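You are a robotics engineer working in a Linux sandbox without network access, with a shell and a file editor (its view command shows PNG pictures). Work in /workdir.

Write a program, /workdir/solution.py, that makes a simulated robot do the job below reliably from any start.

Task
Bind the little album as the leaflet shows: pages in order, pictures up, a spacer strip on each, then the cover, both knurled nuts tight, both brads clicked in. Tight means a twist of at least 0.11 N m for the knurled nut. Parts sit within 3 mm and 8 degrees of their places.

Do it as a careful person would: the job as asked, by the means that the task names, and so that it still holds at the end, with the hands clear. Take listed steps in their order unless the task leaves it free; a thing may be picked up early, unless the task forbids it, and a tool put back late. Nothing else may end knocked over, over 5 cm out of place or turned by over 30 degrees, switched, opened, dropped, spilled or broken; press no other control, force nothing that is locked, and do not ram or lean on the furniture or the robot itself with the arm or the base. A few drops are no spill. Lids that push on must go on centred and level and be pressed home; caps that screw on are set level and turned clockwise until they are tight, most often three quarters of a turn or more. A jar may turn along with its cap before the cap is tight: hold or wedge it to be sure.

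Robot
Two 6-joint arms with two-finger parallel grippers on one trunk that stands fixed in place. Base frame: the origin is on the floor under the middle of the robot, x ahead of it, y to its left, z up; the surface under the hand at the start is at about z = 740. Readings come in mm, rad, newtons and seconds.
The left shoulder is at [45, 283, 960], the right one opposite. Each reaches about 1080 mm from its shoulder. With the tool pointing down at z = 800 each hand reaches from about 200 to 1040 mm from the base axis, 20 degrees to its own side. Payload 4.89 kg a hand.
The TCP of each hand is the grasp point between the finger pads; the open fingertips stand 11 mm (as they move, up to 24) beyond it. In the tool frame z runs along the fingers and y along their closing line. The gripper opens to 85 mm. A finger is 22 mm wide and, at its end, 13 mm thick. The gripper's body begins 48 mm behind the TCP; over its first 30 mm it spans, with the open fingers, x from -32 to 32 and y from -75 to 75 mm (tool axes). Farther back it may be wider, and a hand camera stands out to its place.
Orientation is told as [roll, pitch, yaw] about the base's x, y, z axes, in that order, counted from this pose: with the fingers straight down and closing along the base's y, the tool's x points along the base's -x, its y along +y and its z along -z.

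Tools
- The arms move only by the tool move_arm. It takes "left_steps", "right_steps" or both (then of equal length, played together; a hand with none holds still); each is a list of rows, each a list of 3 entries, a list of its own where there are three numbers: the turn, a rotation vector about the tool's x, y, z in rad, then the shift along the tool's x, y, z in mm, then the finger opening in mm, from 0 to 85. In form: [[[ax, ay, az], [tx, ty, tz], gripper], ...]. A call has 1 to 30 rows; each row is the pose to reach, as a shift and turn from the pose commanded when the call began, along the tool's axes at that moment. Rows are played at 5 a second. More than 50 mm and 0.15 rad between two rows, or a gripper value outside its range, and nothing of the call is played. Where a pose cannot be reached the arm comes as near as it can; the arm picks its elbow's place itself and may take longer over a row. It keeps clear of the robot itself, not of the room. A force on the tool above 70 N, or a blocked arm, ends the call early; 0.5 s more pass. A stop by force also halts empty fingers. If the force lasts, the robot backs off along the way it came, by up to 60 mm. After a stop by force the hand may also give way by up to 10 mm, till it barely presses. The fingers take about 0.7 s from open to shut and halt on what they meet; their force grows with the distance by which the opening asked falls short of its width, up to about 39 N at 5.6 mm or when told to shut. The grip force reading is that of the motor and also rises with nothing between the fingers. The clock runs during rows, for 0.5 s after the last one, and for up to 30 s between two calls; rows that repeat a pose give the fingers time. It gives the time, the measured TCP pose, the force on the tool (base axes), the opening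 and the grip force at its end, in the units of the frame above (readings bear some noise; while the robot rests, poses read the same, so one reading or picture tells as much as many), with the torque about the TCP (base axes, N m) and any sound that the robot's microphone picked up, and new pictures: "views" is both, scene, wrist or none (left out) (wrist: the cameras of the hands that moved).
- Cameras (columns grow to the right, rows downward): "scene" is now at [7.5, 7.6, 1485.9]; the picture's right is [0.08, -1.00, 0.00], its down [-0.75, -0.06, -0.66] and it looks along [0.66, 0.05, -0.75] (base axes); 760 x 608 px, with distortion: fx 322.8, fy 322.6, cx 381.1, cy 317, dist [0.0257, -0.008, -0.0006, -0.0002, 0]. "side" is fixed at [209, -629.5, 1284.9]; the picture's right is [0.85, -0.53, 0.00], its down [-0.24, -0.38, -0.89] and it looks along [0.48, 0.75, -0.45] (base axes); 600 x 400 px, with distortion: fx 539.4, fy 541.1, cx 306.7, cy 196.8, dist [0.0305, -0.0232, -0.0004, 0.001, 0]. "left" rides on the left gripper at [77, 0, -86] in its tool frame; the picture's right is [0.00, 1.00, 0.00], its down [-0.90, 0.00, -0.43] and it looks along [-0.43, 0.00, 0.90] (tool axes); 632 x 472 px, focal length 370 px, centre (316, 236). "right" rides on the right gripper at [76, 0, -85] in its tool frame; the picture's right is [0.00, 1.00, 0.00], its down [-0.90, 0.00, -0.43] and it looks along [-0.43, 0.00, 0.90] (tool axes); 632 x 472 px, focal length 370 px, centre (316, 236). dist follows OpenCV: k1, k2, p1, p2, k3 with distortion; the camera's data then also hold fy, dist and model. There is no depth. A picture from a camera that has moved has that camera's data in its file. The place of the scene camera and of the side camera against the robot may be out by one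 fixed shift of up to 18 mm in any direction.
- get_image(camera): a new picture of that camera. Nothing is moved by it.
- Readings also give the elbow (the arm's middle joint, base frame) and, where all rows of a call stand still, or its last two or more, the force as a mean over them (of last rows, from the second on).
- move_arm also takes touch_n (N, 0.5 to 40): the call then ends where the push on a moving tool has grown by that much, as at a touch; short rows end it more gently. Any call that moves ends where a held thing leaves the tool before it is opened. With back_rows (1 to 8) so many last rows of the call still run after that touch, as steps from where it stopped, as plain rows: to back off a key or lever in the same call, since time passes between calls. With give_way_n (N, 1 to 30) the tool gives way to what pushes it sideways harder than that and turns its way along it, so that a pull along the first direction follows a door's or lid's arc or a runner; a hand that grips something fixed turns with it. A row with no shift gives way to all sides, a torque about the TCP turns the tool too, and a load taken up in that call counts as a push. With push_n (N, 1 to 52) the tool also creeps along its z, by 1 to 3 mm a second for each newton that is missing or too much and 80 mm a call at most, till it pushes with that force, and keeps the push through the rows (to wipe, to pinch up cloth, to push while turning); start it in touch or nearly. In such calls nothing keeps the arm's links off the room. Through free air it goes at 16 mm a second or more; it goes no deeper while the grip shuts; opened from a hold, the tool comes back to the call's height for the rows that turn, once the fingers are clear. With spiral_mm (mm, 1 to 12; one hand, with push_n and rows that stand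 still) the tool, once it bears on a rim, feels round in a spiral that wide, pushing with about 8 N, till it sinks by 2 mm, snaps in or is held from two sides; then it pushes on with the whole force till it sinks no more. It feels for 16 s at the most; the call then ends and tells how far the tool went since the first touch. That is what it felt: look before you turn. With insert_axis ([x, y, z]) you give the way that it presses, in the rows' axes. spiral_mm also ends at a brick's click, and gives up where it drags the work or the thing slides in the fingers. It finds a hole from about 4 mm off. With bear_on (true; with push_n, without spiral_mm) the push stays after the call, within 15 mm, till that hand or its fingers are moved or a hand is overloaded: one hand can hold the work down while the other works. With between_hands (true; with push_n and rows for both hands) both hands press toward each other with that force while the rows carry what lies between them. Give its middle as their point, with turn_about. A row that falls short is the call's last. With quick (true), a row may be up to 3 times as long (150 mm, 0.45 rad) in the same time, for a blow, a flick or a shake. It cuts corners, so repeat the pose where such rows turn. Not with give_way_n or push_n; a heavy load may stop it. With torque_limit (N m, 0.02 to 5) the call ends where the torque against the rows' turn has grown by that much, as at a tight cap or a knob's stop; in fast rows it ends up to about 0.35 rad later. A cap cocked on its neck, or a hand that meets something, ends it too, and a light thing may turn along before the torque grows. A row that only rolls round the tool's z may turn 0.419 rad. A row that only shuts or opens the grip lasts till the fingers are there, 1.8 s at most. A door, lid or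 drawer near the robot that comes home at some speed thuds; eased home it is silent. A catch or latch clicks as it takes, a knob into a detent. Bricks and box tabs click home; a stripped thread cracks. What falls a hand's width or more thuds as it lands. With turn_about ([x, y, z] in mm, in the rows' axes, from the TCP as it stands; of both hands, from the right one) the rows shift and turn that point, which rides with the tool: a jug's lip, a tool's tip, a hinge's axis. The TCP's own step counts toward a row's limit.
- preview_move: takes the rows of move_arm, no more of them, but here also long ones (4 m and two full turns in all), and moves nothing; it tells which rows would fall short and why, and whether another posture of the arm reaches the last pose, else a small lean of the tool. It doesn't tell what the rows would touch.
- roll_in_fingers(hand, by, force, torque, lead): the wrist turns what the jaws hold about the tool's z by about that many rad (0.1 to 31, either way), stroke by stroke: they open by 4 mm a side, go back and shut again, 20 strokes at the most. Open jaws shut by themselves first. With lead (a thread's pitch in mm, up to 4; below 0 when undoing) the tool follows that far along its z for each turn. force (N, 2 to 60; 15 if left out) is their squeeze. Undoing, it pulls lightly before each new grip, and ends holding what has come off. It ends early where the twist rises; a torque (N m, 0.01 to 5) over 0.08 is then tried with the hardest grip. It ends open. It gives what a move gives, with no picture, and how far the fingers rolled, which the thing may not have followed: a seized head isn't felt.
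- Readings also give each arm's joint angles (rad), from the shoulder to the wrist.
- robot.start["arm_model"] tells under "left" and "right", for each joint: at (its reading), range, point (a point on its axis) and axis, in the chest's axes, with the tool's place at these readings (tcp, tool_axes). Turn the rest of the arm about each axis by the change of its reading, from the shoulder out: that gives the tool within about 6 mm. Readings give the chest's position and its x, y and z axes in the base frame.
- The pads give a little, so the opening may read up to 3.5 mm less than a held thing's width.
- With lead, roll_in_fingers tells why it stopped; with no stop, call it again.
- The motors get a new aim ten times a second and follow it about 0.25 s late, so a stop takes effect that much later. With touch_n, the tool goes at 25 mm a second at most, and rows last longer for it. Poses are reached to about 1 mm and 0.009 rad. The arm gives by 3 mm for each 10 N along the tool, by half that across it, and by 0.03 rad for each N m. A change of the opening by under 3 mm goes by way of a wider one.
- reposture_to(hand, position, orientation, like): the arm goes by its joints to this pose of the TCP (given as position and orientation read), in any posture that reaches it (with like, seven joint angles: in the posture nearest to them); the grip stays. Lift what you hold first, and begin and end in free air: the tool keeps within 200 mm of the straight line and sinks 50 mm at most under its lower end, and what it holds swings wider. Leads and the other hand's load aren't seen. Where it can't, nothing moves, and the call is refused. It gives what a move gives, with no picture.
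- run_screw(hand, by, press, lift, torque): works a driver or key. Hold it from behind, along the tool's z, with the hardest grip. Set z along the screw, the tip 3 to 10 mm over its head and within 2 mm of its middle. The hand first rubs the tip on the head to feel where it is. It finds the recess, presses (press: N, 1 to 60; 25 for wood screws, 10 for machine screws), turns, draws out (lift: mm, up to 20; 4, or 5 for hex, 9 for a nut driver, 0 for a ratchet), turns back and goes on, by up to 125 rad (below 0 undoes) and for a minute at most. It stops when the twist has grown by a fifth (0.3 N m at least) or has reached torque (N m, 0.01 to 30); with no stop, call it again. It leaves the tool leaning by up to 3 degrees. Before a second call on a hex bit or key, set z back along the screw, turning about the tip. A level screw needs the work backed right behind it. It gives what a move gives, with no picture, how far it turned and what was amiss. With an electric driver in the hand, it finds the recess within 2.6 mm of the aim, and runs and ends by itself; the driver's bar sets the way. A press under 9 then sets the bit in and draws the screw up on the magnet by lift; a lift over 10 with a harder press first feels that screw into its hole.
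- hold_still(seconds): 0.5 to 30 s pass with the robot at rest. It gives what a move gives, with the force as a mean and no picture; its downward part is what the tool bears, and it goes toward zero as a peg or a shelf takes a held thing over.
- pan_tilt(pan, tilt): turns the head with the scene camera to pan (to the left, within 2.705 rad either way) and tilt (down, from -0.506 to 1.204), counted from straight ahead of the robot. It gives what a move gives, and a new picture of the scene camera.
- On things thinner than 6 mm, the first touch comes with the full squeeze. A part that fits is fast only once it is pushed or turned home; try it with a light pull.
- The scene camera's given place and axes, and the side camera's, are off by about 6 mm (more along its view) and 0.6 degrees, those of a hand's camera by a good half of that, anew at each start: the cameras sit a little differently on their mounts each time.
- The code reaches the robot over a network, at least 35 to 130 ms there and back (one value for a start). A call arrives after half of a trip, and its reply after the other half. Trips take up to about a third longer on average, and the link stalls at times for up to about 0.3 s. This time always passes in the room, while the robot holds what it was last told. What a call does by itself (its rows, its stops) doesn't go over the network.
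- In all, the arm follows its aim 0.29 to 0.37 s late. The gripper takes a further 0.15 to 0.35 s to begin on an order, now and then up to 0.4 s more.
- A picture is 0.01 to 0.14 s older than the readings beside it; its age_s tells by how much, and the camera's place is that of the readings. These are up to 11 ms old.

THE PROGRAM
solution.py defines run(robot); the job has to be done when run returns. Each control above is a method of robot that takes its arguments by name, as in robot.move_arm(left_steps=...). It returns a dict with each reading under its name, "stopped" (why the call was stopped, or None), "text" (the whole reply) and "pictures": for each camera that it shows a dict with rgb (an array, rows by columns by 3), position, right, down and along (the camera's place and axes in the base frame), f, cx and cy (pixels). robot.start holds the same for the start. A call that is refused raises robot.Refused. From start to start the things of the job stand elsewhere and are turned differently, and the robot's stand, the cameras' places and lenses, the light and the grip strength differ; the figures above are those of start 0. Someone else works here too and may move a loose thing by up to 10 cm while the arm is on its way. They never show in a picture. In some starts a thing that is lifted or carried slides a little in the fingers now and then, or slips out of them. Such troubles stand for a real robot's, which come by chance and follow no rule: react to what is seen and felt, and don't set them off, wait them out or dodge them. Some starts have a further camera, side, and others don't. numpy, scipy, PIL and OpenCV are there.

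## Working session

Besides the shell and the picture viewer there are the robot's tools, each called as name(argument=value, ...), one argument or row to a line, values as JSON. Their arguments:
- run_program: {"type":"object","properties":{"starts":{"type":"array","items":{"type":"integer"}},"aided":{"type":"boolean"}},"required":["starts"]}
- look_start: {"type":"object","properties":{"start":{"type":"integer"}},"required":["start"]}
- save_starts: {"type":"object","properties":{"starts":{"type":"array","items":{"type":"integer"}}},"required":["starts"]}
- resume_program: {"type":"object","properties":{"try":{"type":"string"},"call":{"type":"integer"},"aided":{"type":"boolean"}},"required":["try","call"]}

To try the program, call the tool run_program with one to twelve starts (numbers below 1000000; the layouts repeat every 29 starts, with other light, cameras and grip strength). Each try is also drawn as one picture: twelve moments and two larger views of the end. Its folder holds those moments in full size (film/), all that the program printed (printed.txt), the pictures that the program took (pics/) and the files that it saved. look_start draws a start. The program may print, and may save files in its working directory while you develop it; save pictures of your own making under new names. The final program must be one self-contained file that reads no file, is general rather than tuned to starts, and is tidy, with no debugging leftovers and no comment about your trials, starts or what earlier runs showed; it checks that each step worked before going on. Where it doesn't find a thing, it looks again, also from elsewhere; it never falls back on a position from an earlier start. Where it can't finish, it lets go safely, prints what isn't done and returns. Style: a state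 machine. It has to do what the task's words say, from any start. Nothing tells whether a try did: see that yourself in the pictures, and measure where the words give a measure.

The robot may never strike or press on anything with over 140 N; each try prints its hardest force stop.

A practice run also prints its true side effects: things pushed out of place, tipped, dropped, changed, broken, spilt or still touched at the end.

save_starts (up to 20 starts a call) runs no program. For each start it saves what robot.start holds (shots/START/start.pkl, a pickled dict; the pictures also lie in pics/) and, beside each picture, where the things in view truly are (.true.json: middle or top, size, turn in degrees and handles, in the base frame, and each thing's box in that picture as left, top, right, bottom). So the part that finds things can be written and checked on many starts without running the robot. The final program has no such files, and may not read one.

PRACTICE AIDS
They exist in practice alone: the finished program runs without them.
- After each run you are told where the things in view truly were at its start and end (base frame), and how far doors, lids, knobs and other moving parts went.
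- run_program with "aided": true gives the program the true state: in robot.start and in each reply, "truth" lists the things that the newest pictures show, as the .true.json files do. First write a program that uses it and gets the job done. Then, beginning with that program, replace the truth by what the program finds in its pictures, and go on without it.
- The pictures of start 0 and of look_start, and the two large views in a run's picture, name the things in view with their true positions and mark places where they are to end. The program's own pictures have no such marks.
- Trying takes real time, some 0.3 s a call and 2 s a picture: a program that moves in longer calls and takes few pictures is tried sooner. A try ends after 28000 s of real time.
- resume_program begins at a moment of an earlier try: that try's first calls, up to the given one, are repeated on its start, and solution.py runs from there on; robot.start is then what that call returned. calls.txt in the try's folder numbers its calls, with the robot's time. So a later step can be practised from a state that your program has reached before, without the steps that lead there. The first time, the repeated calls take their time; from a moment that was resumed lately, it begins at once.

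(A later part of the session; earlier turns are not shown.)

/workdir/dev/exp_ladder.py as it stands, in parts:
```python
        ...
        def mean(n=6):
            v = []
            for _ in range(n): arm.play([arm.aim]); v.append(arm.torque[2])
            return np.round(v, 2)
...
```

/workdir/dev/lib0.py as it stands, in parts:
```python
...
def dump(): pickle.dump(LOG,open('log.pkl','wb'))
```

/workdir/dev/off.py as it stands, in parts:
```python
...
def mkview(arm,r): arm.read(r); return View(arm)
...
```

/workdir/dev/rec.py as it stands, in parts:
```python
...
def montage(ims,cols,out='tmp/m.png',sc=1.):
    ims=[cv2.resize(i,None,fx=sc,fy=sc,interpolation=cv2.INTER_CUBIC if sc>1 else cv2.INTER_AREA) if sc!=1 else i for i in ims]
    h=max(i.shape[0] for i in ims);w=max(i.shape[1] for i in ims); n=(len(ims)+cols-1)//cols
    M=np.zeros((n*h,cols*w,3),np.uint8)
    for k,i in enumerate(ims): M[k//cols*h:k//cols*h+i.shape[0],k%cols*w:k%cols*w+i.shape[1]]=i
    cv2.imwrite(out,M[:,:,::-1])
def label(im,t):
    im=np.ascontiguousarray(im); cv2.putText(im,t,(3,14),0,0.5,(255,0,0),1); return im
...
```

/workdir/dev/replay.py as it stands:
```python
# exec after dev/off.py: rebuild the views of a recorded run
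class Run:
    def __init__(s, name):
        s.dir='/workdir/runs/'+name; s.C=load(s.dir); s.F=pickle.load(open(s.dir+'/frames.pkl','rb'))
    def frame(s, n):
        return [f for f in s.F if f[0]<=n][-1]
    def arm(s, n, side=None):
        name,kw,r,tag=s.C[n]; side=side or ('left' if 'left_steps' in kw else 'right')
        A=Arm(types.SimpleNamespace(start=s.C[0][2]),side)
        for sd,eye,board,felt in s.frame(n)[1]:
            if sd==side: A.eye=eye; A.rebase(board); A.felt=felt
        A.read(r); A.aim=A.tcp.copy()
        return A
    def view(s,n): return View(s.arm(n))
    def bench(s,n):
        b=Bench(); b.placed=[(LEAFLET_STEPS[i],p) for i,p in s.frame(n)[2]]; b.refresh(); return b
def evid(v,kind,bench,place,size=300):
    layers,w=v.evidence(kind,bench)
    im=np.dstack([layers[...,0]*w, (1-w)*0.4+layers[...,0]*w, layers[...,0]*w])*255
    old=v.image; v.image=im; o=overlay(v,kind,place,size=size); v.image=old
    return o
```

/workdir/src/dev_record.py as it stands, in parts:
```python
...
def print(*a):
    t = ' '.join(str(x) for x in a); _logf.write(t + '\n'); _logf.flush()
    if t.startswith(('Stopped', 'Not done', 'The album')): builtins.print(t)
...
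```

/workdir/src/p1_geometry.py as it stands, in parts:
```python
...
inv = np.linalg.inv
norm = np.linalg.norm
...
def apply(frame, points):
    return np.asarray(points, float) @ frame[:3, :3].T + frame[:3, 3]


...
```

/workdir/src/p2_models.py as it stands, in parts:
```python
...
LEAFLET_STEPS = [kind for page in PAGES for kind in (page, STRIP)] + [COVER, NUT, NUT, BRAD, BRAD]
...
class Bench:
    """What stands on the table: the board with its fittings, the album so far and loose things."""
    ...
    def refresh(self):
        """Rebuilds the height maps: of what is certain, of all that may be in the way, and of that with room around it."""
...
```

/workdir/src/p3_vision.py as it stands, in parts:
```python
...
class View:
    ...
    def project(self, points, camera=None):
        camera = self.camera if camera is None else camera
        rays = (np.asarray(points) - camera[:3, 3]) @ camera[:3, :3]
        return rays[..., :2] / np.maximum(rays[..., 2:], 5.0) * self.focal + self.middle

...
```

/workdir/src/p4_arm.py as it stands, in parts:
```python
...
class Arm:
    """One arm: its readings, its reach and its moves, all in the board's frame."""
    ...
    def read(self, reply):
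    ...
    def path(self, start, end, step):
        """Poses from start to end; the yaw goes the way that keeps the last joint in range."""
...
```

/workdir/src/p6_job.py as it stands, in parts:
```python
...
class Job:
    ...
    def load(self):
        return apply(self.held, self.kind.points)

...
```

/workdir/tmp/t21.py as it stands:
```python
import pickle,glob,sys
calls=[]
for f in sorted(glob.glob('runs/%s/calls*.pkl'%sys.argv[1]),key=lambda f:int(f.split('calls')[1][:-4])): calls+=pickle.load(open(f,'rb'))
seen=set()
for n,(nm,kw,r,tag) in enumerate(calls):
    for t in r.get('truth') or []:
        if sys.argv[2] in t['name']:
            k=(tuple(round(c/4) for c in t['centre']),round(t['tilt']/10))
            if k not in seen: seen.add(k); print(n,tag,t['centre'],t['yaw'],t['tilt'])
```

```bash
cd /workdir && sed -n '/^CARRY spacer strip #22[0-9]/,$p' runs/026_start68/log.txt | head -50 | cut -c1-230; python tmp/t21.py 026_start68 "spacer strip" | tail -8; python dev/rec.py runs/026_start68 3 0.8 - 230 231 232 233 234 235 236 237
```

```text
CARRY spacer strip #222
   #222 t539 r n2 g8  [732.5, -304.2, 798.1] [-0.002, 0.002, -0.527] w 16.1 25.9 F [0.1, -0.2, -0.4] Tz 0.0 
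   #223 t542 r n9 g30 {'views': 'wrist'} [753.6, 6.1, 839.8] [-0.003, 0.0, -1.571] w 30.0 0.0 F [0.8, -0.5, -0.1] Tz 0.0 ['forced: the held thing left the tool']
   #224 t544 r n1 g24  [753.6, 5.8, 839.8] [-0.003, 0.0, -1.571] w 24.0 0.1 F [0.2, 0.4, -0.5] Tz 0.0 
   #225 t545 r n3 g24  [752.6, 5.9, 879.8] [-0.002, 0.0, -1.571] w 24.0 0.0 F [0.0, -0.4, -0.1] Tz -0.02 
CHECK spacer strip #226
   #226 t547 r n2 g0  [755.0, 3.7, 846.1] [0.002, -0.003, -1.579] w 0.3 30.0 F [-0.3, -0.6, -0.7] Tz 0.03 
   #227 t550 r n15 g0 {'touch_n': 3} [756.4, 5.1, 822.4] [0.002, -0.003, -1.579] w 0.3 28.8 F [0.6, -0.7, 0.8] Tz 0.01 ['stopped in row 10 (right hand): the force on the tool changed by as much as was asked; the commanded pose now
   #228 t551 r n5 g0 {'push_n': 8} [756.8, 5.1, 821.8] [0.003, -0.003, -1.579] w 0.3 28.5 F [-1.0, 0.8, 9.7] Tz -0.03 
   #229 t553 r n3 g28 {'views': 'wrist'} [751.7, -25.2, 882.0] [0.005, 0.005, -1.58] w 28.0 0.0 F [-0.3, -0.2, -0.5] Tz -0.02 
 * board [ 0.09 -0.49 -0.   -0.04] 151 1.000
 * check spacer strip 15.000 [ -7.68 -14.45] -0.060 0.691
FIND spacer strip #230
   #230 t559 r n25 g28 {'views': 'wrist'} [700.1, 33.6, 866.9] [0.005, 0.0, 1.567] w 28.0 0.1 F [0.8, -0.7, 0.4] Tz 0.01 
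   #231 t560 r n4 g28 {'views': 'wrist'} [807.1, 31.1, 868.6] [0.002, 0.0, 1.567] w 28.0 0.0 F [0.2, 0.0, 0.0] Tz 0.01 
 * seen spacer strip at [ 26.65 -10.73 -21.97] yaw 0.01 tilt 0.20 level False agr 0.98
PLAN spacer strip #232
CHECK spacer strip #232
   #232 t566 r n3 g0  [756.3, 4.7, 845.4] [-0.002, 0.0, 1.567] w 0.1 31.5 F [0.3, 0.0, 0.2] Tz 0.01 
   #233 t569 r n15 g0 {'touch_n': 3} [758.9, 7.7, 817.2] [0.0, 0.002, 1.567] w 0.1 31.2 F [-0.7, 0.0, 0.8] Tz 0.01 ['stopped in row 12 (right hand): the force on the tool changed by as much as was asked; the commanded pose now ']
   #234 t571 r n5 g0 {'push_n': 8} [757.8, 7.6, 817.0] [0.0, 0.002, 1.567] w 0.1 31.4 F [-3.4, -0.5, 8.2] Tz -0.07 
   #235 t572 r n2 g0  [758.1, 7.4, 834.0] [-0.002, 0.0, 1.567] w 0.1 31.1 F [-1.3, 0.0, 0.2] Tz 0.0 
   #236 t573 r n3 g28 {'views': 'wrist'} [755.8, 33.9, 885.9] [-0.002, 0.0, 1.567] w 27.9 0.0 F [-0.7, 0.0, -0.1] Tz 0.0 
 * board [ 0.04 -0.69 -0.    0.02] 97 1.000
 * check spacer strip 10.200 [-5.84 -3.34] -0.058 0.773
FIND spacer strip #237
   #237 t575 r n3 g28 {'views': 'wrist'} [700.9, 32.6, 867.8] [-0.002, 0.0, 1.567] w 27.9 0.0 F [0.3, 0.1, -0.8] Tz 0.03 
   #238 t576 r n4 g28 {'views': 'wrist'} [811.0, 33.9, 867.7] [0.0, 0.0, 1.567] w 27.9 0.2 F [1.1, 0.8, -0.4] Tz 0.02 
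 * seen spacer strip at [ 26.4  -11.79 -17.36] yaw 0.05 tilt 0.39 level False agr 0.98
PLAN spacer strip #239
CHECK spacer strip #239
   #239 t581 r n3 g0  [754.0, 4.6, 845.2] [-0.001, -0.009, 1.567] w 0.0 31.0 F [-0.4, -0.4, -0.6] Tz 0.01 
   #240 t584 r n15 g0 {'touch_n': 3} [757.2, 5.6, 818.3] [-0.001, -0.007, 1.567] w 0.0 31.2 F [0.7, 0.1, 0.5] Tz 0.05 ['stopped in row 12 (right hand): the force on the tool changed by as much as was asked; the commanded pose now 
   #241 t586 r n5 g0 {'push_n': 8} [756.3, 5.7, 817.4] [0.0, -0.009, 1.567] w 0.0 31.1 F [-2.5, 2.0, 6.9] Tz -0.05 
   #242 t587 r n3 g28 {'views': 'wrist'} [755.7, 35.6, 883.5] [0.0, 0.0, 1.567] w 27.6 0.0 F [-0.5, -0.2, 0.5] Tz 0.05 
 * board [ 0.04 -0.74 -0.    0.1 ] 92 1.000
 * check spacer strip 10.600 [-5.74 -2.63] -0.056 0.788
FIND spacer strip #243
   #243 t589 r n3 g28 {'views': 'wrist'} [699.8, 35.0, 866.8] [0.0, 0.0, 1.567] w 27.6 0.1 F [-0.2, -0.1, 0.6] Tz 0.01 
   #244 t591 r n4 g28 {'views': 'wrist'} [812.0, 32.7, 867.1] [0.002, 0.0, 1.567] w 27.6 0.0 F [0.9, 0.5, 0.6] Tz -0.01 
 * seen spacer strip at [ 26.5 -12.9 -16.3] yaw 0.06 tilt 0.45 level False agr 0.98
PLAN spacer strip #245
CHECK spacer strip #245
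   #245 t596 r n3 g0  [757.1, 4.1, 845.8] [-0.002, 0.007, 1.559] w 0.1 31.4 F [-0.1, 0.0, 0.2] Tz 0.01 
   #246 t599 r n15 g0 {'touch_n': 3} [755.6, 5.4, 817.4] [0.0, 0.007, 1.559] w 0.1 31.0 F [-1.4, 0.9, 0.9] Tz -0.01 ['stopped in row 12 (right hand): the force on the tool changed by as much as was asked; the commanded pose now ']
   #247 t601 r n5 g0 {'push_n': 8} [755.7, 5.1, 817.1] [-0.002, 0.009, 1.559] w 0.1 31.4 F [-2.5, -0.8, 7.8] Tz -0.04 
   #248 t602 r n3 g28 {'views': 'wrist'} [756.2, 37.3, 882.1] [-0.002, 0.002, 1.559] w 27.8 0.0 F [0.2, 0.1, 0.0] Tz 0.02 
 * board [-0.01 -0.57 -0.    0.09] 89 1.000
 * check spacer strip 10.300 [-5.6  -1.91] -0.064 0.786
FIND spacer strip #249
208 set_aside [727.0, -377.0, 783.0] 87.0 7
209 set_aside [732.0, -304.0, 768.0] 150.0 1
210 set_aside [732.0, -304.0, 754.0] 150.0 1
222 carry [733.0, -304.0, 775.0] 150.0 0
223 carry [752.0, -24.0, 806.0] 94.0 27
228 check [752.0, -24.0, 805.0] 94.0 27
229 check [745.0, -24.0, 788.0] 87.0 51
235 check [755.0, 4.0, 760.0] 89.0 0
```

View /workdir/tmp/m.png

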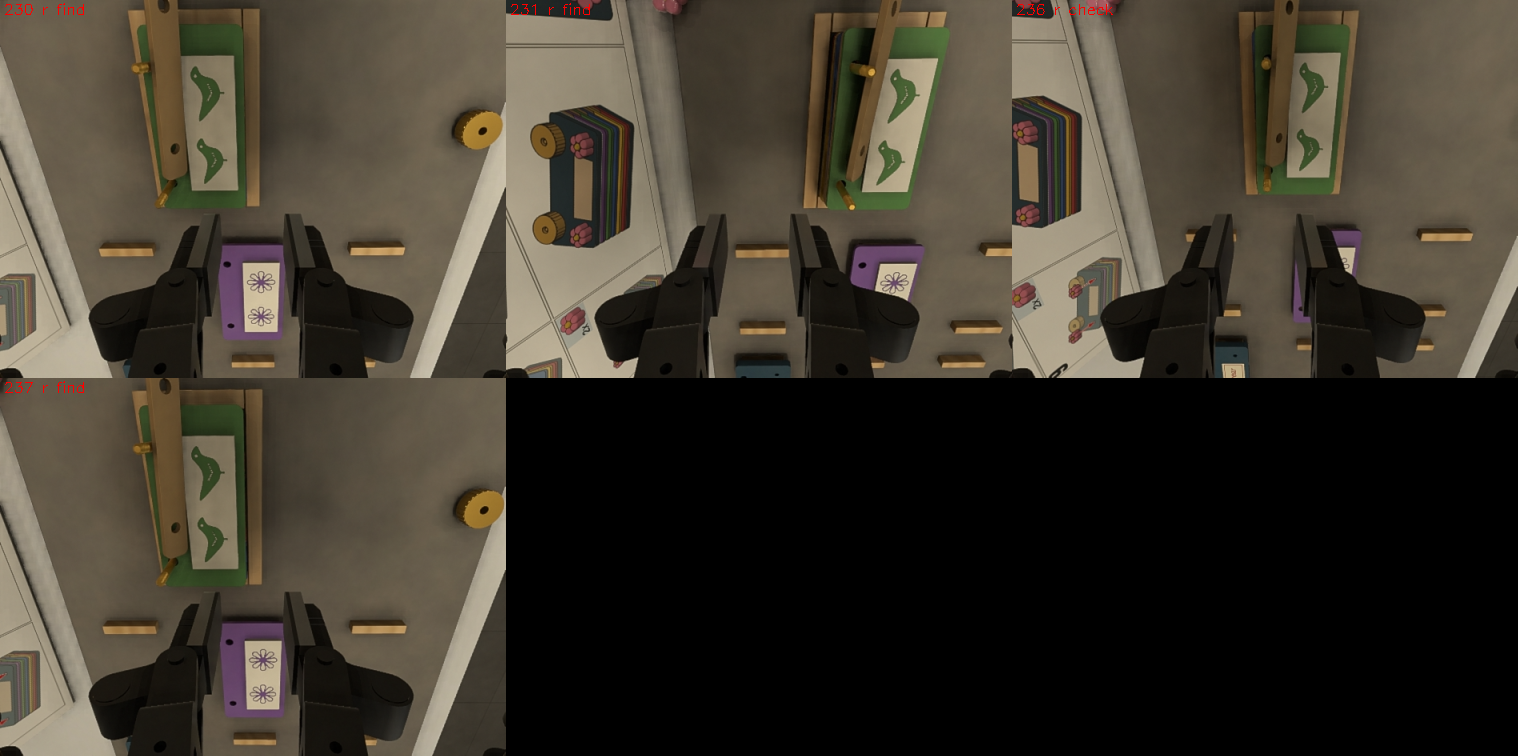

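```bash
cd /workdir && sed -n '/^NEXT_STEP knurled nut #469/,$p' runs/026_start86/log.txt | grep -v "^   #" | cut -c1-230; python tmp/t21.py 026_start86 "daisy brad" | tail -40
```

```text
0  [662.0, 54.0, 757.0] -130.0 0
0  [770.0, -33.0, 757.0] 112.0 0
111 pick [766.0, -32.0, 756.0] 109.0 28
112 pick [765.0, -35.0, 756.0] 108.0 32
458 carry [662.0, 54.0, 786.0] -131.0 0
459 carry [720.0, 96.0, 822.0] -150.0 0
460 carry [720.0, 96.0, 821.0] -151.0 0
462 click [719.0, 96.0, 798.0] -151.0 0
476 carry [765.0, -34.0, 801.0] 108.0 32
477 carry [755.0, -24.0, 758.0] 35.0 90
488 pick [754.0, -24.0, 758.0] 35.0 90
489 set_aside [754.0, -24.0, 815.0] 35.0 90
490 set_aside [813.0, -5.0, 777.0] -159.0 24
491 set_aside [813.0, -5.0, 768.0] -159.0 24
493 set_aside [717.0, 98.0, 799.0] -152.0 2
493 set_aside [819.0, 7.0, 758.0] 139.0 90
500 set_aside [819.0, 7.0, 782.0] 138.0 90
501 set_aside [814.0, 17.0, 779.0] -54.0 133
502 set_aside [813.0, 16.0, 764.0] -54.0 133
503 set_aside [815.0, 8.0, 757.0] -61.0 180
550 carry [815.0, 9.0, 799.0] -60.0 180
551 carry [720.0, 14.0, 821.0] -30.0 179
552 set_aside [643.0, 35.0, 772.0] -30.0 179
553 set_aside [643.0, 35.0, 757.0] -30.0 179
563 carry [643.0, 36.0, 786.0] -28.0 178
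564 carry [720.0, 15.0, 825.0] -32.0 154
566 carry [719.0, 14.0, 825.0] -32.0 155
567 click [719.0, 14.0, 807.0] -32.0 155
568 click [718.0, 13.0, 803.0] -30.0 179
569 click [721.0, 14.0, 803.0] -31.0 179
571 set_aside [719.0, 13.0, 823.0] -30.0 179
572 set_aside [643.0, 34.0, 777.0] -30.0 179
573 set_aside [643.0, 34.0, 762.0] -30.0 179
574 set_aside [643.0, 34.0, 757.0] -29.0 180
```

```bash
cd /workdir && sed -n '/^NEXT_STEP daisy brad #469/,$p' runs/026_start86/log.txt | grep -v "^   #" | cut -c1-200; python dev/rec.py runs/026_start86 3 0.8 - 505 506 520 521 546 547 556 557 576 577
```

```text
NEXT_STEP daisy brad #469
FIND daisy brad #469
 * seen daisy brad at [ 31.23 -89.81   9.9 ] yaw -0.73 tilt 0.59 level False agr 0.87
PLAN daisy brad #471
 * plan right at [ 21.37 -91.67  32.4 ] ang [ 0.81  0.08 -0.41] w 19.0 open 25.0 cost 9.6 -> seat [-14. -41.  51.] yaw -1.05 tilt 0.00
PICK daisy brad #471
 * before [-0.75 -0.    0.  ] 0.000 0.863
CARRY daisy brad #476
FIND daisy brad #480
 * seen daisy brad at [ 22.76 -80.69  10.61] yaw 1.09 tilt 1.51 level False agr 0.81
 * seen daisy brad at [ 22.95 -80.51   9.63] yaw 1.00 tilt 1.51 level False agr 0.88
PLAN daisy brad #484
 * plan right at [ 30.22 -86.02  29.91] ang [-1.    0.26  0.34] w 20.8 open 32.8 cost 7.8 -> ASIDE [ 80.   -60.    16.09] yaw 2.87 tilt 0.36
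PICK daisy brad #484
 * before [ 0.63 -0.2   0.  ] 0.000 0.887
SET_ASIDE daisy brad #489
FIND daisy brad #494
 * seen daisy brad at [ 87.58 -45.97   9.73] yaw -0.16 tilt 1.58 level False agr 0.85
PLAN daisy brad #497
 * plan right at [ 86.88 -45.32  26.36] ang [ 0.83 -0.04 -0.04] w 20.8 open 32.8 cost 5.8 -> ASIDE [ 80.   -40.    13.29] yaw -2.62 tilt 0.83
PICK daisy brad #497
 * before [-0.46 -0.    0.  ] 0.000 0.806
SET_ASIDE daisy brad #500
FIND daisy brad #504
 * seen daisy brad at [158.35 -83.67  38.83] yaw -0.92 tilt 0.50 level False agr 0.77
FIND daisy brad #507
SURVEY daisy brad #507
 * survey daisy brad [(0.56, array([ 84. , -47.5]))]
FIND daisy brad #514
 * seen daisy brad None
FIND daisy brad #517
SURVEY daisy brad #517
 * survey daisy brad [(0.61, array([ 84. , -44.5]))]
FIND daisy brad #524
 * seen daisy brad at [ 81.92 -46.25   8.76] yaw 0.57 tilt 0.39 level False agr 0.84
PLAN daisy brad #527
 * plan right at [ 78.02 -53.4   28.4 ] ang [ 1.09  0.35 -0.19] w 19.0 open 31.0 cost 0.8 -> seat [-14. -41.  51.] yaw 0.00 tilt 0.00
PICK daisy brad #527
 * before [-0.87 -2.11  0.  ] 0.000 0.814
FIND daisy brad #529
 * seen daisy brad at [138.78 -70.86  49.72] yaw -0.04 tilt 0.75 level False agr 0.00
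 * seen daisy brad None
FIND daisy brad #534
SURVEY daisy brad #534
 * survey daisy brad [(0.5, array([ 82.5, -47.5]))]
FIND daisy brad #541
 * seen daisy brad at [ 81.75 -46.16  10.  ] yaw 1.57 tilt 0.00 level True agr 0.78
PLAN daisy brad #544
 * plan right at [ 81.75 -46.16  31.26] ang [0. 0. 0.] w 19.0 open 31.0 cost 0.3 -> seat [-14. -41.  51.] yaw 2.09 tilt 0.00
PICK daisy brad #544
 * before [-0.98  0.14  0.  ] 0.000 0.836
CARRY daisy brad #550
 * in hand [ 2.53  0.71 -0.  ] 0.000 0.557 1458.760 1308.745
SET_ASIDE daisy brad #552
FIND daisy brad #555
 * seen daisy brad at [-89.59 -19.29   7.61] yaw 0.04 tilt 0.46 level False agr 0.69
PLAN daisy brad #558
 * plan right at [-91.37 -25.75  30.04] ang [ 0.58  0.28 -0.08] w 19.0 open 31.0 cost 3.4 -> seat [-14. -41.  51.] yaw 0.00 tilt 0.00
PICK daisy brad #558
 * before [-0.94 -0.04  0.  ] 0.000 0.844
CARRY daisy brad #563
 * in hand [ 0.79 -1.04  0.  ] 0.000 0.814 1066.383 1023.494
CLICK daisy brad #567
 * brad False -0.132
SET_ASIDE daisy brad #571
FIND daisy brad #575
 * seen daisy brad None
FIND daisy brad #578
SURVEY daisy brad #578
 * survey daisy brad []
FIND daisy brad #585
SURVEY daisy brad #585
Stopped in SURVEY: no daisy brad was found
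GIVE_UP daisy brad #585
Not done: daisy brad
cpu 172.77618132700002
```

View /workdir/tmp/m.png

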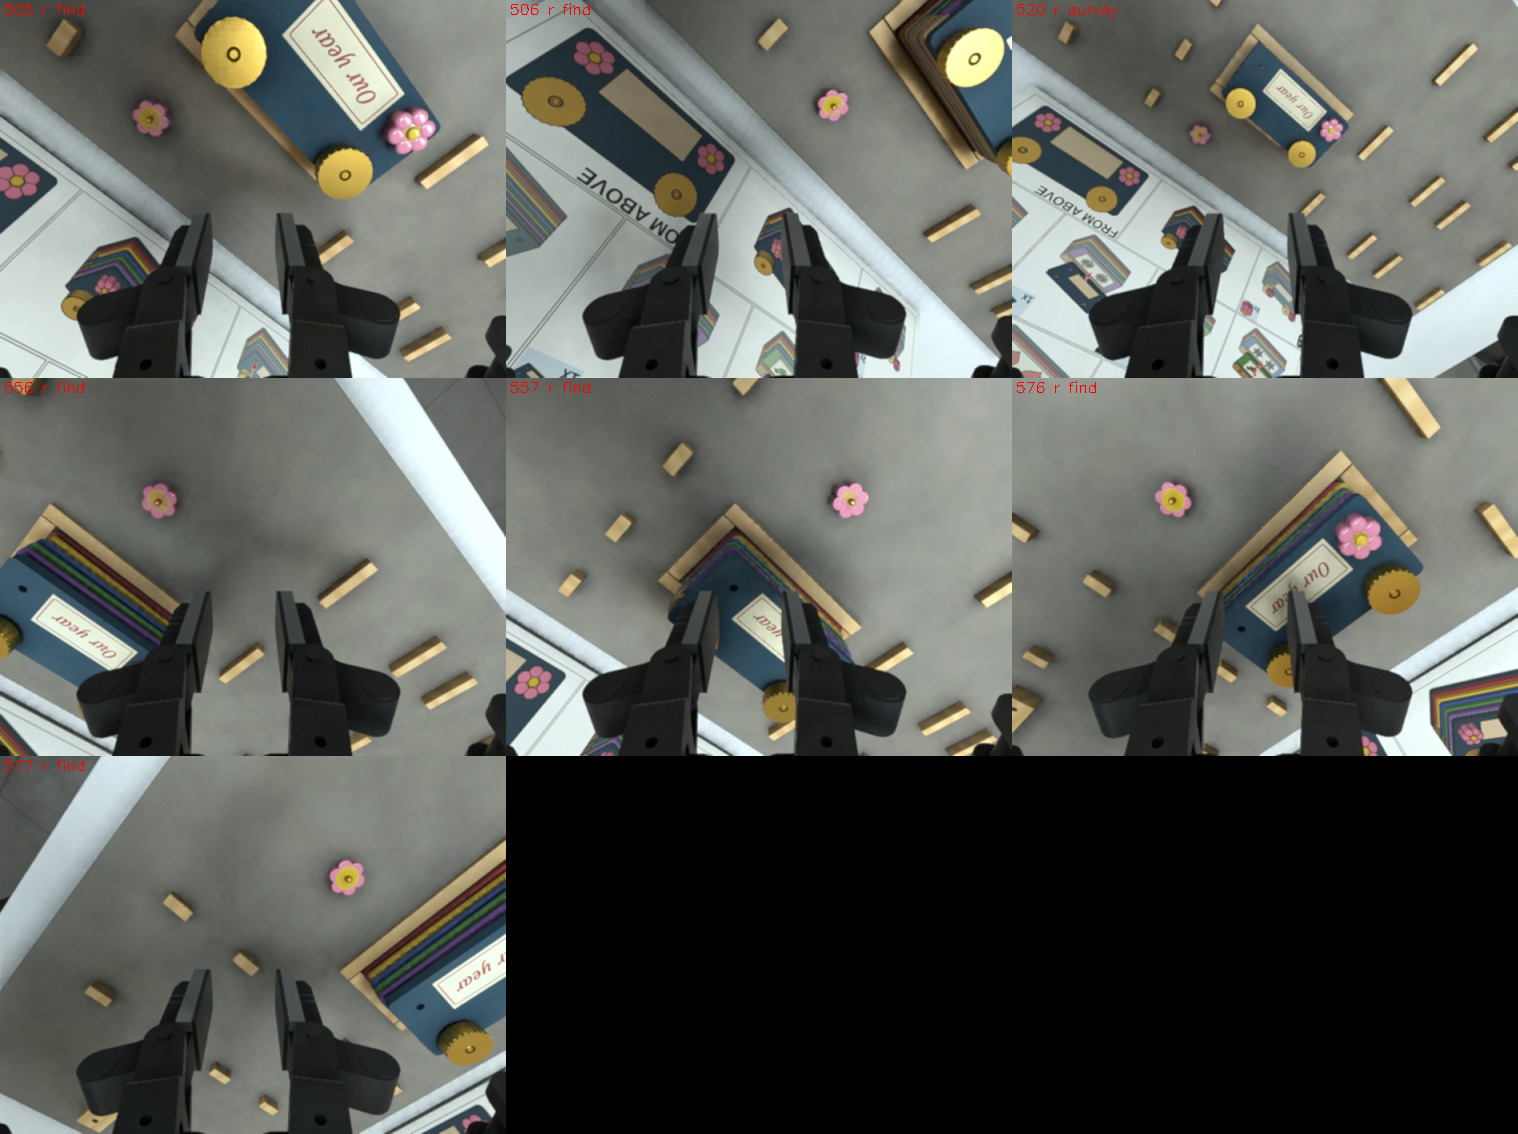

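```bash
cd /workdir && cat tmp/collect.py; cat dev/rec.py; cat tmp/t21.py; ls -la tmp/*.pkl
```

```text
# collect the pairs of close views of every FIND step of every recorded run, with the truth
exec(open('dev/off.py').read()); exec(open('dev/replay.py').read())
import os,re
out=[]
for d in sorted(glob.glob('runs/0*')):
    name=os.path.basename(d)
    if not glob.glob(d+'/calls*.pkl') or not os.path.exists(d+'/frames.pkl'): continue
    try: R=Run(name)
    except Exception as e: print(name,e); continue
    last=[]; count=0
    for l in open(d+'/log.txt'):
        m=re.match(r"   #(\d+) .*'views'",l)
        if m: last.append(int(m.group(1)))
        if l.startswith(' * seen knurled'):
            ns=last[-2:]
            try: A=R.arm(ns[0]); views=[R.view(n) for n in ns]
            except Exception as e: continue
            c=np.array([float(x) for x in re.search(r'at \[(.*?)\]',l).group(1).split()])
            T=[t for n in ns for t in R.C[n][2].get('truth') or [] if 'nut' in t['name']]
            if not T: continue
            t=min(T,key=lambda t:norm(apply(inv(A.board),t['centre'])-c))
            out.append(dict(run=name,ns=ns,side=A.side,start={**R.C[0][2],'pictures':{k:{**v,'rgb':None} for k,v in R.C[0][2]['pictures'].items()}},cal=(A.eye,A.board,A.felt),replies=[R.C[n][2] for n in ns],placed=R.frame(ns[0])[2],seen=c,true=apply(inv(A.board),t['centre']),tilt=t['tilt']))
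            count+=1
    print(name,count,flush=True)
for d in out:
    d['replies']=[{**r,'pictures':{k:{**v,'rgb':cv2.imencode('.png',v['rgb'])[1]} for k,v in r['pictures'].items()}} for r in d['replies']]
pickle.dump(out,open('tmp/nuts.pkl','wb'))
import pickle,cv2,numpy as np
def load(run):
    import glob
    calls=[c for f in sorted(glob.glob(run+'/calls*.pkl'),key=lambda f:(len(f),f)) for c in pickle.load(open(f,'rb'))]
    for n,kw,r,tag in calls:
        for v in r['pictures'].values(): v['rgb']=cv2.imdecode(v['rgb'],1)
    return calls
def montage(ims,cols,out='tmp/m.png',sc=1.):
    ims=[cv2.resize(i,None,fx=sc,fy=sc,interpolation=cv2.INTER_CUBIC if sc>1 else cv2.INTER_AREA) if sc!=1 else i for i in ims]
    h=max(i.shape[0] for i in ims);w=max(i.shape[1] for i in ims); n=(len(ims)+cols-1)//cols
    M=np.zeros((n*h,cols*w,3),np.uint8)
    for k,i in enumerate(ims): M[k//cols*h:k//cols*h+i.shape[0],k%cols*w:k%cols*w+i.shape[1]]=i
    cv2.imwrite(out,M[:,:,::-1])
def label(im,t):
    im=np.ascontiguousarray(im); cv2.putText(im,t,(3,14),0,0.5,(255,0,0),1); return im
if __name__=='__main__':
    import sys
    # rec.py run cols scale crop|- [call numbers]
    C=load(sys.argv[1]); crop=None if sys.argv[4]=='-' else [int(x) for x in sys.argv[4].split(',')]
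    idx=[]
    for a in sys.argv[5:]:
        idx+=list(range(int(a.split('-')[0]),int(a.split('-')[-1])+1))
    ims=[]; sc=float(sys.argv[3])
    for i in idx or range(1,len(C)):
        if i>=len(C): break
        for k,v in C[i][2]['pictures'].items():
            im=v['rgb']
            if crop: im=im[crop[1]:crop[3],crop[0]:crop[2]]
            im=cv2.resize(im,None,fx=sc,fy=sc,interpolation=cv2.INTER_CUBIC if sc>1 else cv2.INTER_AREA)
            ims.append(label(im,f'{i} {k[0]} {C[i][3][:40]}'))
    montage(ims,int(sys.argv[2]))
import pickle,glob,sys
calls=[]
for f in sorted(glob.glob('runs/%s/calls*.pkl'%sys.argv[1]),key=lambda f:int(f.split('calls')[1][:-4])): calls+=pickle.load(open(f,'rb'))
seen=set()
for n,(nm,kw,r,tag) in enumerate(calls):
    for t in r.get('truth') or []:
        if sys.argv[2] in t['name']:
            k=(tuple(round(c/4) for c in t['centre']),round(t['tilt']/10))
            if k not in seen: seen.add(k); print(n,tag,t['centre'],t['yaw'],t['tilt'])
-rw-r--r-- 1 agent agent     4424 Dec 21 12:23 tmp/cal.pkl
-rw-r--r-- 1 agent agent     9171 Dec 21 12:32 tmp/cal2.pkl
-rw-r--r-- 1 agent agent 21683091 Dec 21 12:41 tmp/data_cover.pkl
-rw-r--r-- 1 agent agent 21683353 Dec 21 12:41 tmp/data_page.pkl
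-rw-r--r-- 1 agent agent 61202731 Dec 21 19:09 tmp/nuts.pkl
```

```bash
cd /workdir && cat > dev/collect.py <<'E'
# collect the pairs of close views of every FIND step of recorded runs, with the truth: python dev/collect.py 'runs/02*'
exec(open('dev/off.py').read()); exec(open('dev/replay.py').read())
import os,re
KIND={k.name:k for k in LEAFLET_STEPS}
for d in sorted(sum([glob.glob(a) for a in sys.argv[1:]],[])):
    name=os.path.basename(d)
    if not glob.glob(d+'/calls*.pkl') or not os.path.exists(d+'/frames.pkl'): continue
    try: R=Run(name)
    except Exception as e: print(name,e); continue
    last=[]; count=0
    for l in open(d+'/log.txt'):
        m=re.match(r"   #(\d+) .*'views'",l)
        if m: last.append(int(m.group(1)))
        m=re.match(r" \* seen (\w+ \w+) ",l)
        if m and m.group(1) in KIND:
            kind=KIND[m.group(1)]; ns=last[-2:]
            try: A=R.arm(ns[0]); views=[R.view(n) for n in ns]
            except Exception as e: continue
            c=np.mean([apply(v.hand,A.eye[:3,3]+(210 if kind.flat else 180)*np.array([-0.22,0,0.975])+[0,a,0]) for v,a in zip(views,(-55,55))],axis=0)
            T=[t for n in ns for t in R.C[n][2].get('truth') or [] if t['name']==kind.name]
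            placed=R.frame(ns[0])[2]
            T=[t for t in T if all(LEAFLET_STEPS[i] is not kind or norm(apply(inv(A.board),t['centre'])-p[:3,3])>4.5 for i,p in placed)]
            t=min(T,key=lambda t:norm((apply(inv(A.board),t['centre'])-c)[:2])) if T else None
            out=dict(run=name,ns=ns,kind=kind.name,side=A.side,start={**R.C[0][2],'pictures':{k:{**v,'rgb':None} for k,v in R.C[0][2]['pictures'].items()}},cal=(A.eye,A.board,A.felt),
                replies=[{**r,'pictures':{k:{**v,'rgb':cv2.imencode('.png',v['rgb'])[1]} for k,v in r['pictures'].items()}} for r in (R.C[n][2] for n in ns)],
                placed=placed,centre=c,true=t and apply(inv(A.board),t['centre']),tilt=t and t['tilt'],yaw=t and t['yaw'],line=l)
            os.makedirs('tmp/ds/'+kind.family,exist_ok=True)
            pickle.dump(out,open('tmp/ds/%s/%s_%04d.pkl'%(kind.family,name,ns[0]),'wb')); count+=1
    print(name,count,end='; ',flush=True)
E
cat > dev/dslib.py <<'E'
exec(open('/workdir/dev/off.py').read()); exec(open('/workdir/dev/replay.py').read())
KIND={k.name:k for k in LEAFLET_STEPS}
def cases(family,pattern='*',keep=lambda d:True,part=(0,1)):
    for f in sorted(glob.glob('/workdir/tmp/ds/%s/%s.pkl'%(family,pattern)))[part[0]::part[1]]:
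        d=pickle.load(open(f,'rb'))
        if not keep(d): continue
        for r in d['replies']:
            for v in r['pictures'].values(): v['rgb']=cv2.imdecode(v['rgb'],1)
        A=Arm(types.SimpleNamespace(start=d['start']),d['side']); A.eye,A.board,A.felt=d['cal']
        d['views']=[mkview(A,r) for r in d['replies']]; d['arm']=A; d['name']=f.split('/')[-1][:-4]; d['kind']=KIND[d['kind']]
        b=Bench(); b.placed=[(LEAFLET_STEPS[i],p) for i,p in d['placed']]; b.refresh(); d['bench']=b
        yield d
E
rm tmp/nuts.pkl tmp/data_*.pkl; time python dev/collect.py 'runs/01[5-9]*' 'runs/02*'; echo; du -sh tmp/ds/*; for f in tmp/ds/*; do ls $f | wc -l; done
```

```text
016_start65 17; 016_start66 5; 016_start81 4; 017_start66 18; 018_start32 16; 018_start40 17; 018_start77 16; 019_start33 2; 020_start33 23; 020_start41 16; 020_start44 18; 020_start51 19; 021_start31 36; 021_start35 42; 021_start36 14; 021_start39 17; 021_start42 24; 021_start43 42; 022_start42 15; 023_start35 16; 023_start39 17; 023_start42 14; 024_start29 5; 024_start30 6; 024_start36 3; 024_start37 7; 025_start34 17; 025_start46 17; 025_start49 18; 025_start54 16; 025_start57 17; 025_start82 21; 025_start84 21; 025_start85 24; 026_start60 29; 026_start61 28; 026_start64 34; 026_start68 25; 026_start71 33; 026_start72 28; 026_start78 41; 026_start86 37; 
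60M	tmp/ds/brad
115M	tmp/ds/nut
186M	tmp/ds/page
237M	tmp/ds/strip
88
168
254
325
real	2m43.542s
user	2m22.085s
sys	0m4.790s
```

```bash
cd /workdir && cat > tmp/t31.py <<'E'
exec(open('dev/dslib.py').read())
ims=[]
for d in cases('brad',keep=lambda d:d['tilt'] is not None and d['tilt']>60):
    for v in d['views']:
        im=np.clip(v.image,0,255).astype(np.uint8)
        uv=v.project(d['true']); h=int(17*v.focal/norm(d['true']-v.camera[:3,3]))
        ims.append(label(cv2.resize(cv2.getRectSubPix(im,(2*h,2*h),tuple(uv)),(190,190),interpolation=cv2.INTER_CUBIC),'%s %d'%(d['name'][1:3]+d['name'][9:],d['tilt'])))
montage(ims,8)
E
python tmp/t31.py
```

```text
(no output)
```

View /workdir/tmp/m.png

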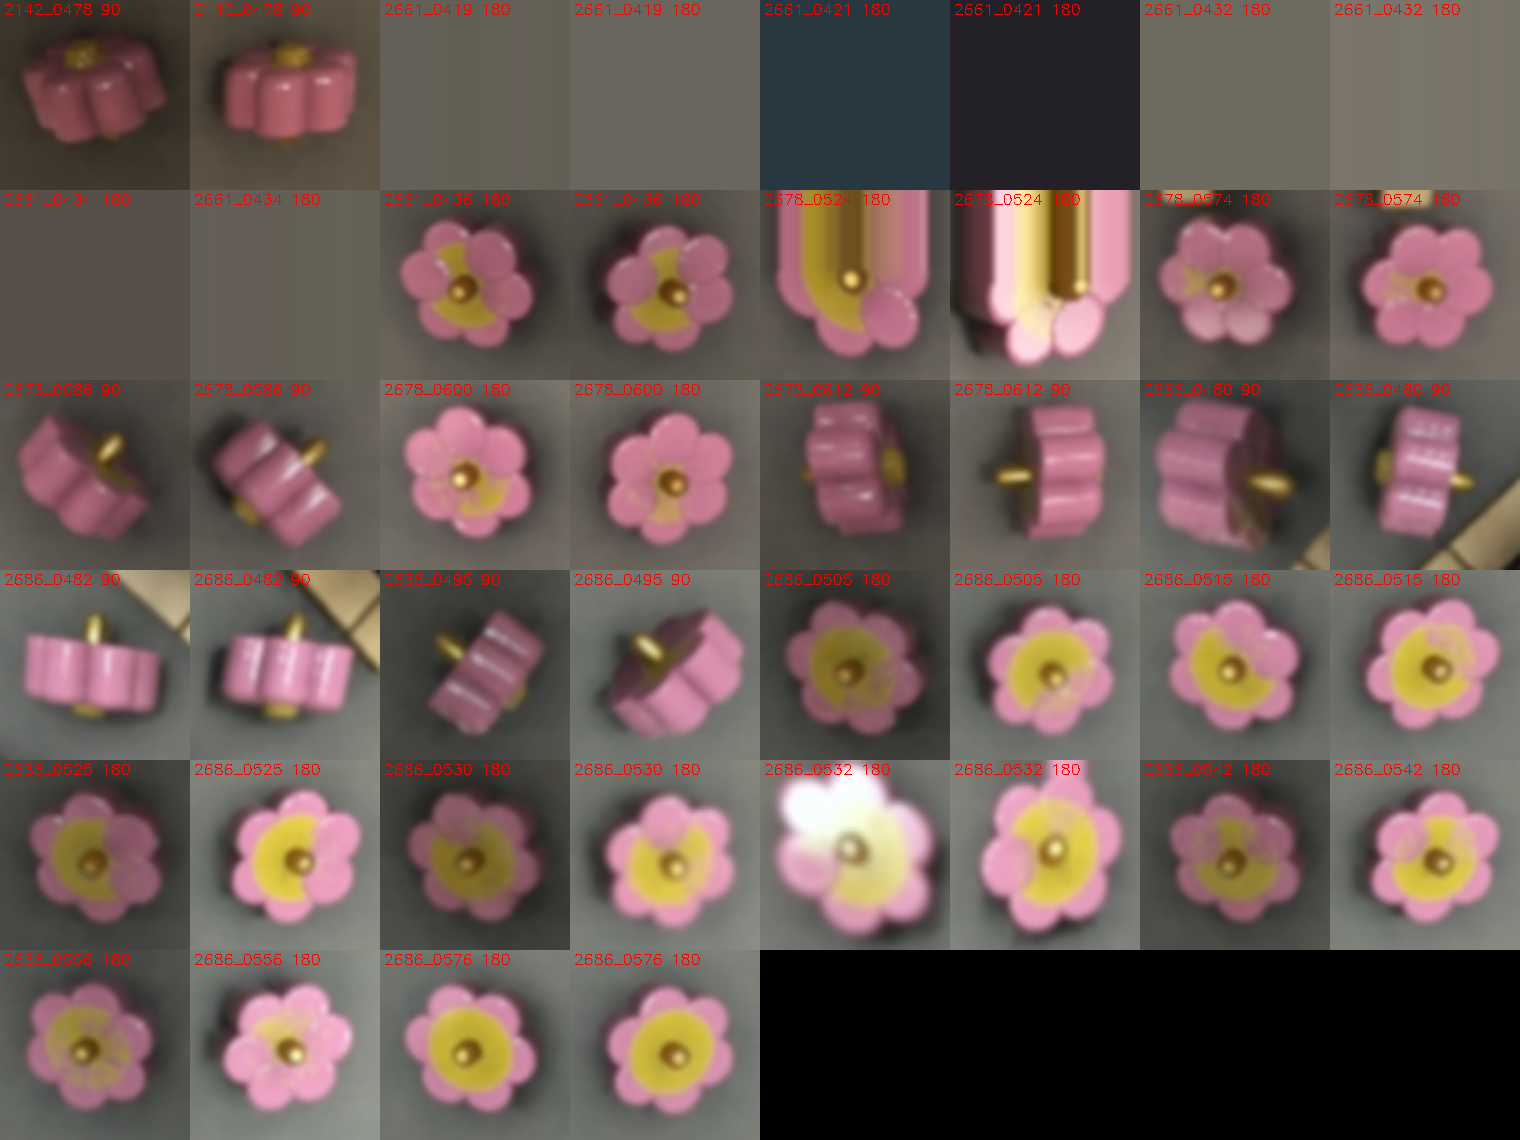

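```bash
cd /workdir && cat > tmp/t31.py <<'E'
exec(open('dev/dslib.py').read())
ims=[]; seen=set()
for d in cases('brad',keep=lambda d:d['tilt'] is not None and d['tilt']<=60 and norm((d['true']-d['centre'])[:2])<30):
    key=(d['run'],d['tilt']>5)
    if key in seen: continue
    seen.add(key)
    for v in d['views']:
        im=np.clip(v.image,0,255).astype(np.uint8)
        uv=v.project(d['true']); h=int(15*v.focal/norm(d['true']-v.camera[:3,3]))
        ims.append(label(cv2.resize(cv2.getRectSubPix(im,(2*h,2*h),tuple(uv)),(150,150),interpolation=cv2.INTER_CUBIC),'%s %d'%(d['name'][1:3]+d['name'][9:],d['tilt'])))
montage(ims,10)
E
python tmp/t31.py; python tmp/t21.py 026_start61 "daisy brad" | head -30; python - <<'E'
import json,glob
for s in range(29):
    T={}
    for f in glob.glob(f'/workdir/shots/{s}/pics/*.true.json'):
        for t in json.load(open(f))['things']:
            if t['name'] in('daisy brad','knurled nut') and t['tilt']>3: T[t['name'],tuple(t['centre'])]=t['tilt']
    if T: print(s,T)
E
```

```text
0  [521.0, -180.0, 748.0] -146.0 37
0  [656.0, 26.0, 757.0] 50.0 0
374 tighten [521.0, -180.0, 747.0] -145.0 34
395 carry [520.0, -180.0, 779.0] -145.0 34
396 carry [624.0, 2.0, 757.0] 3.0 180
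396 carry [651.0, 29.0, 756.0] 56.0 32
407 carry [651.0, 28.0, 780.0] 55.0 33
408 carry [719.0, 96.0, 822.0] 29.0 2
410 carry [719.0, 96.0, 821.0] 29.0 2
411 click [719.0, 96.0, 803.0] 29.0 2
412 click [719.0, 92.0, 798.0] 30.0 1
441 pick [624.0, 3.0, 757.0] 4.0 179
442 carry [624.0, 2.0, 783.0] 4.0 179
443 carry [658.0, -20.0, 756.0] -110.0 32
453 carry [658.0, -21.0, 789.0] -110.0 32
454 carry [718.0, 10.0, 822.0] -91.0 2
455 click [719.0, 10.0, 798.0] -91.0 1
1 {('daisy brad', (979.0, -226.0, 752.0)): 134}
3 {('daisy brad', (521.0, -180.0, 748.0)): 37}
11 {('knurled nut', (733.0, -363.0, 748.0)): 28}
16 {('knurled nut', (818.0, -184.0, 748.0)): 23}
19 {('daisy brad', (871.0, -253.0, 757.0)): 40}
21 {('daisy brad', (612.0, -143.0, 757.0)): 39}
22 {('daisy brad', (620.0, 58.0, 747.0)): 31}
27 {('daisy brad', (964.0, -226.0, 748.0)): 36}
```

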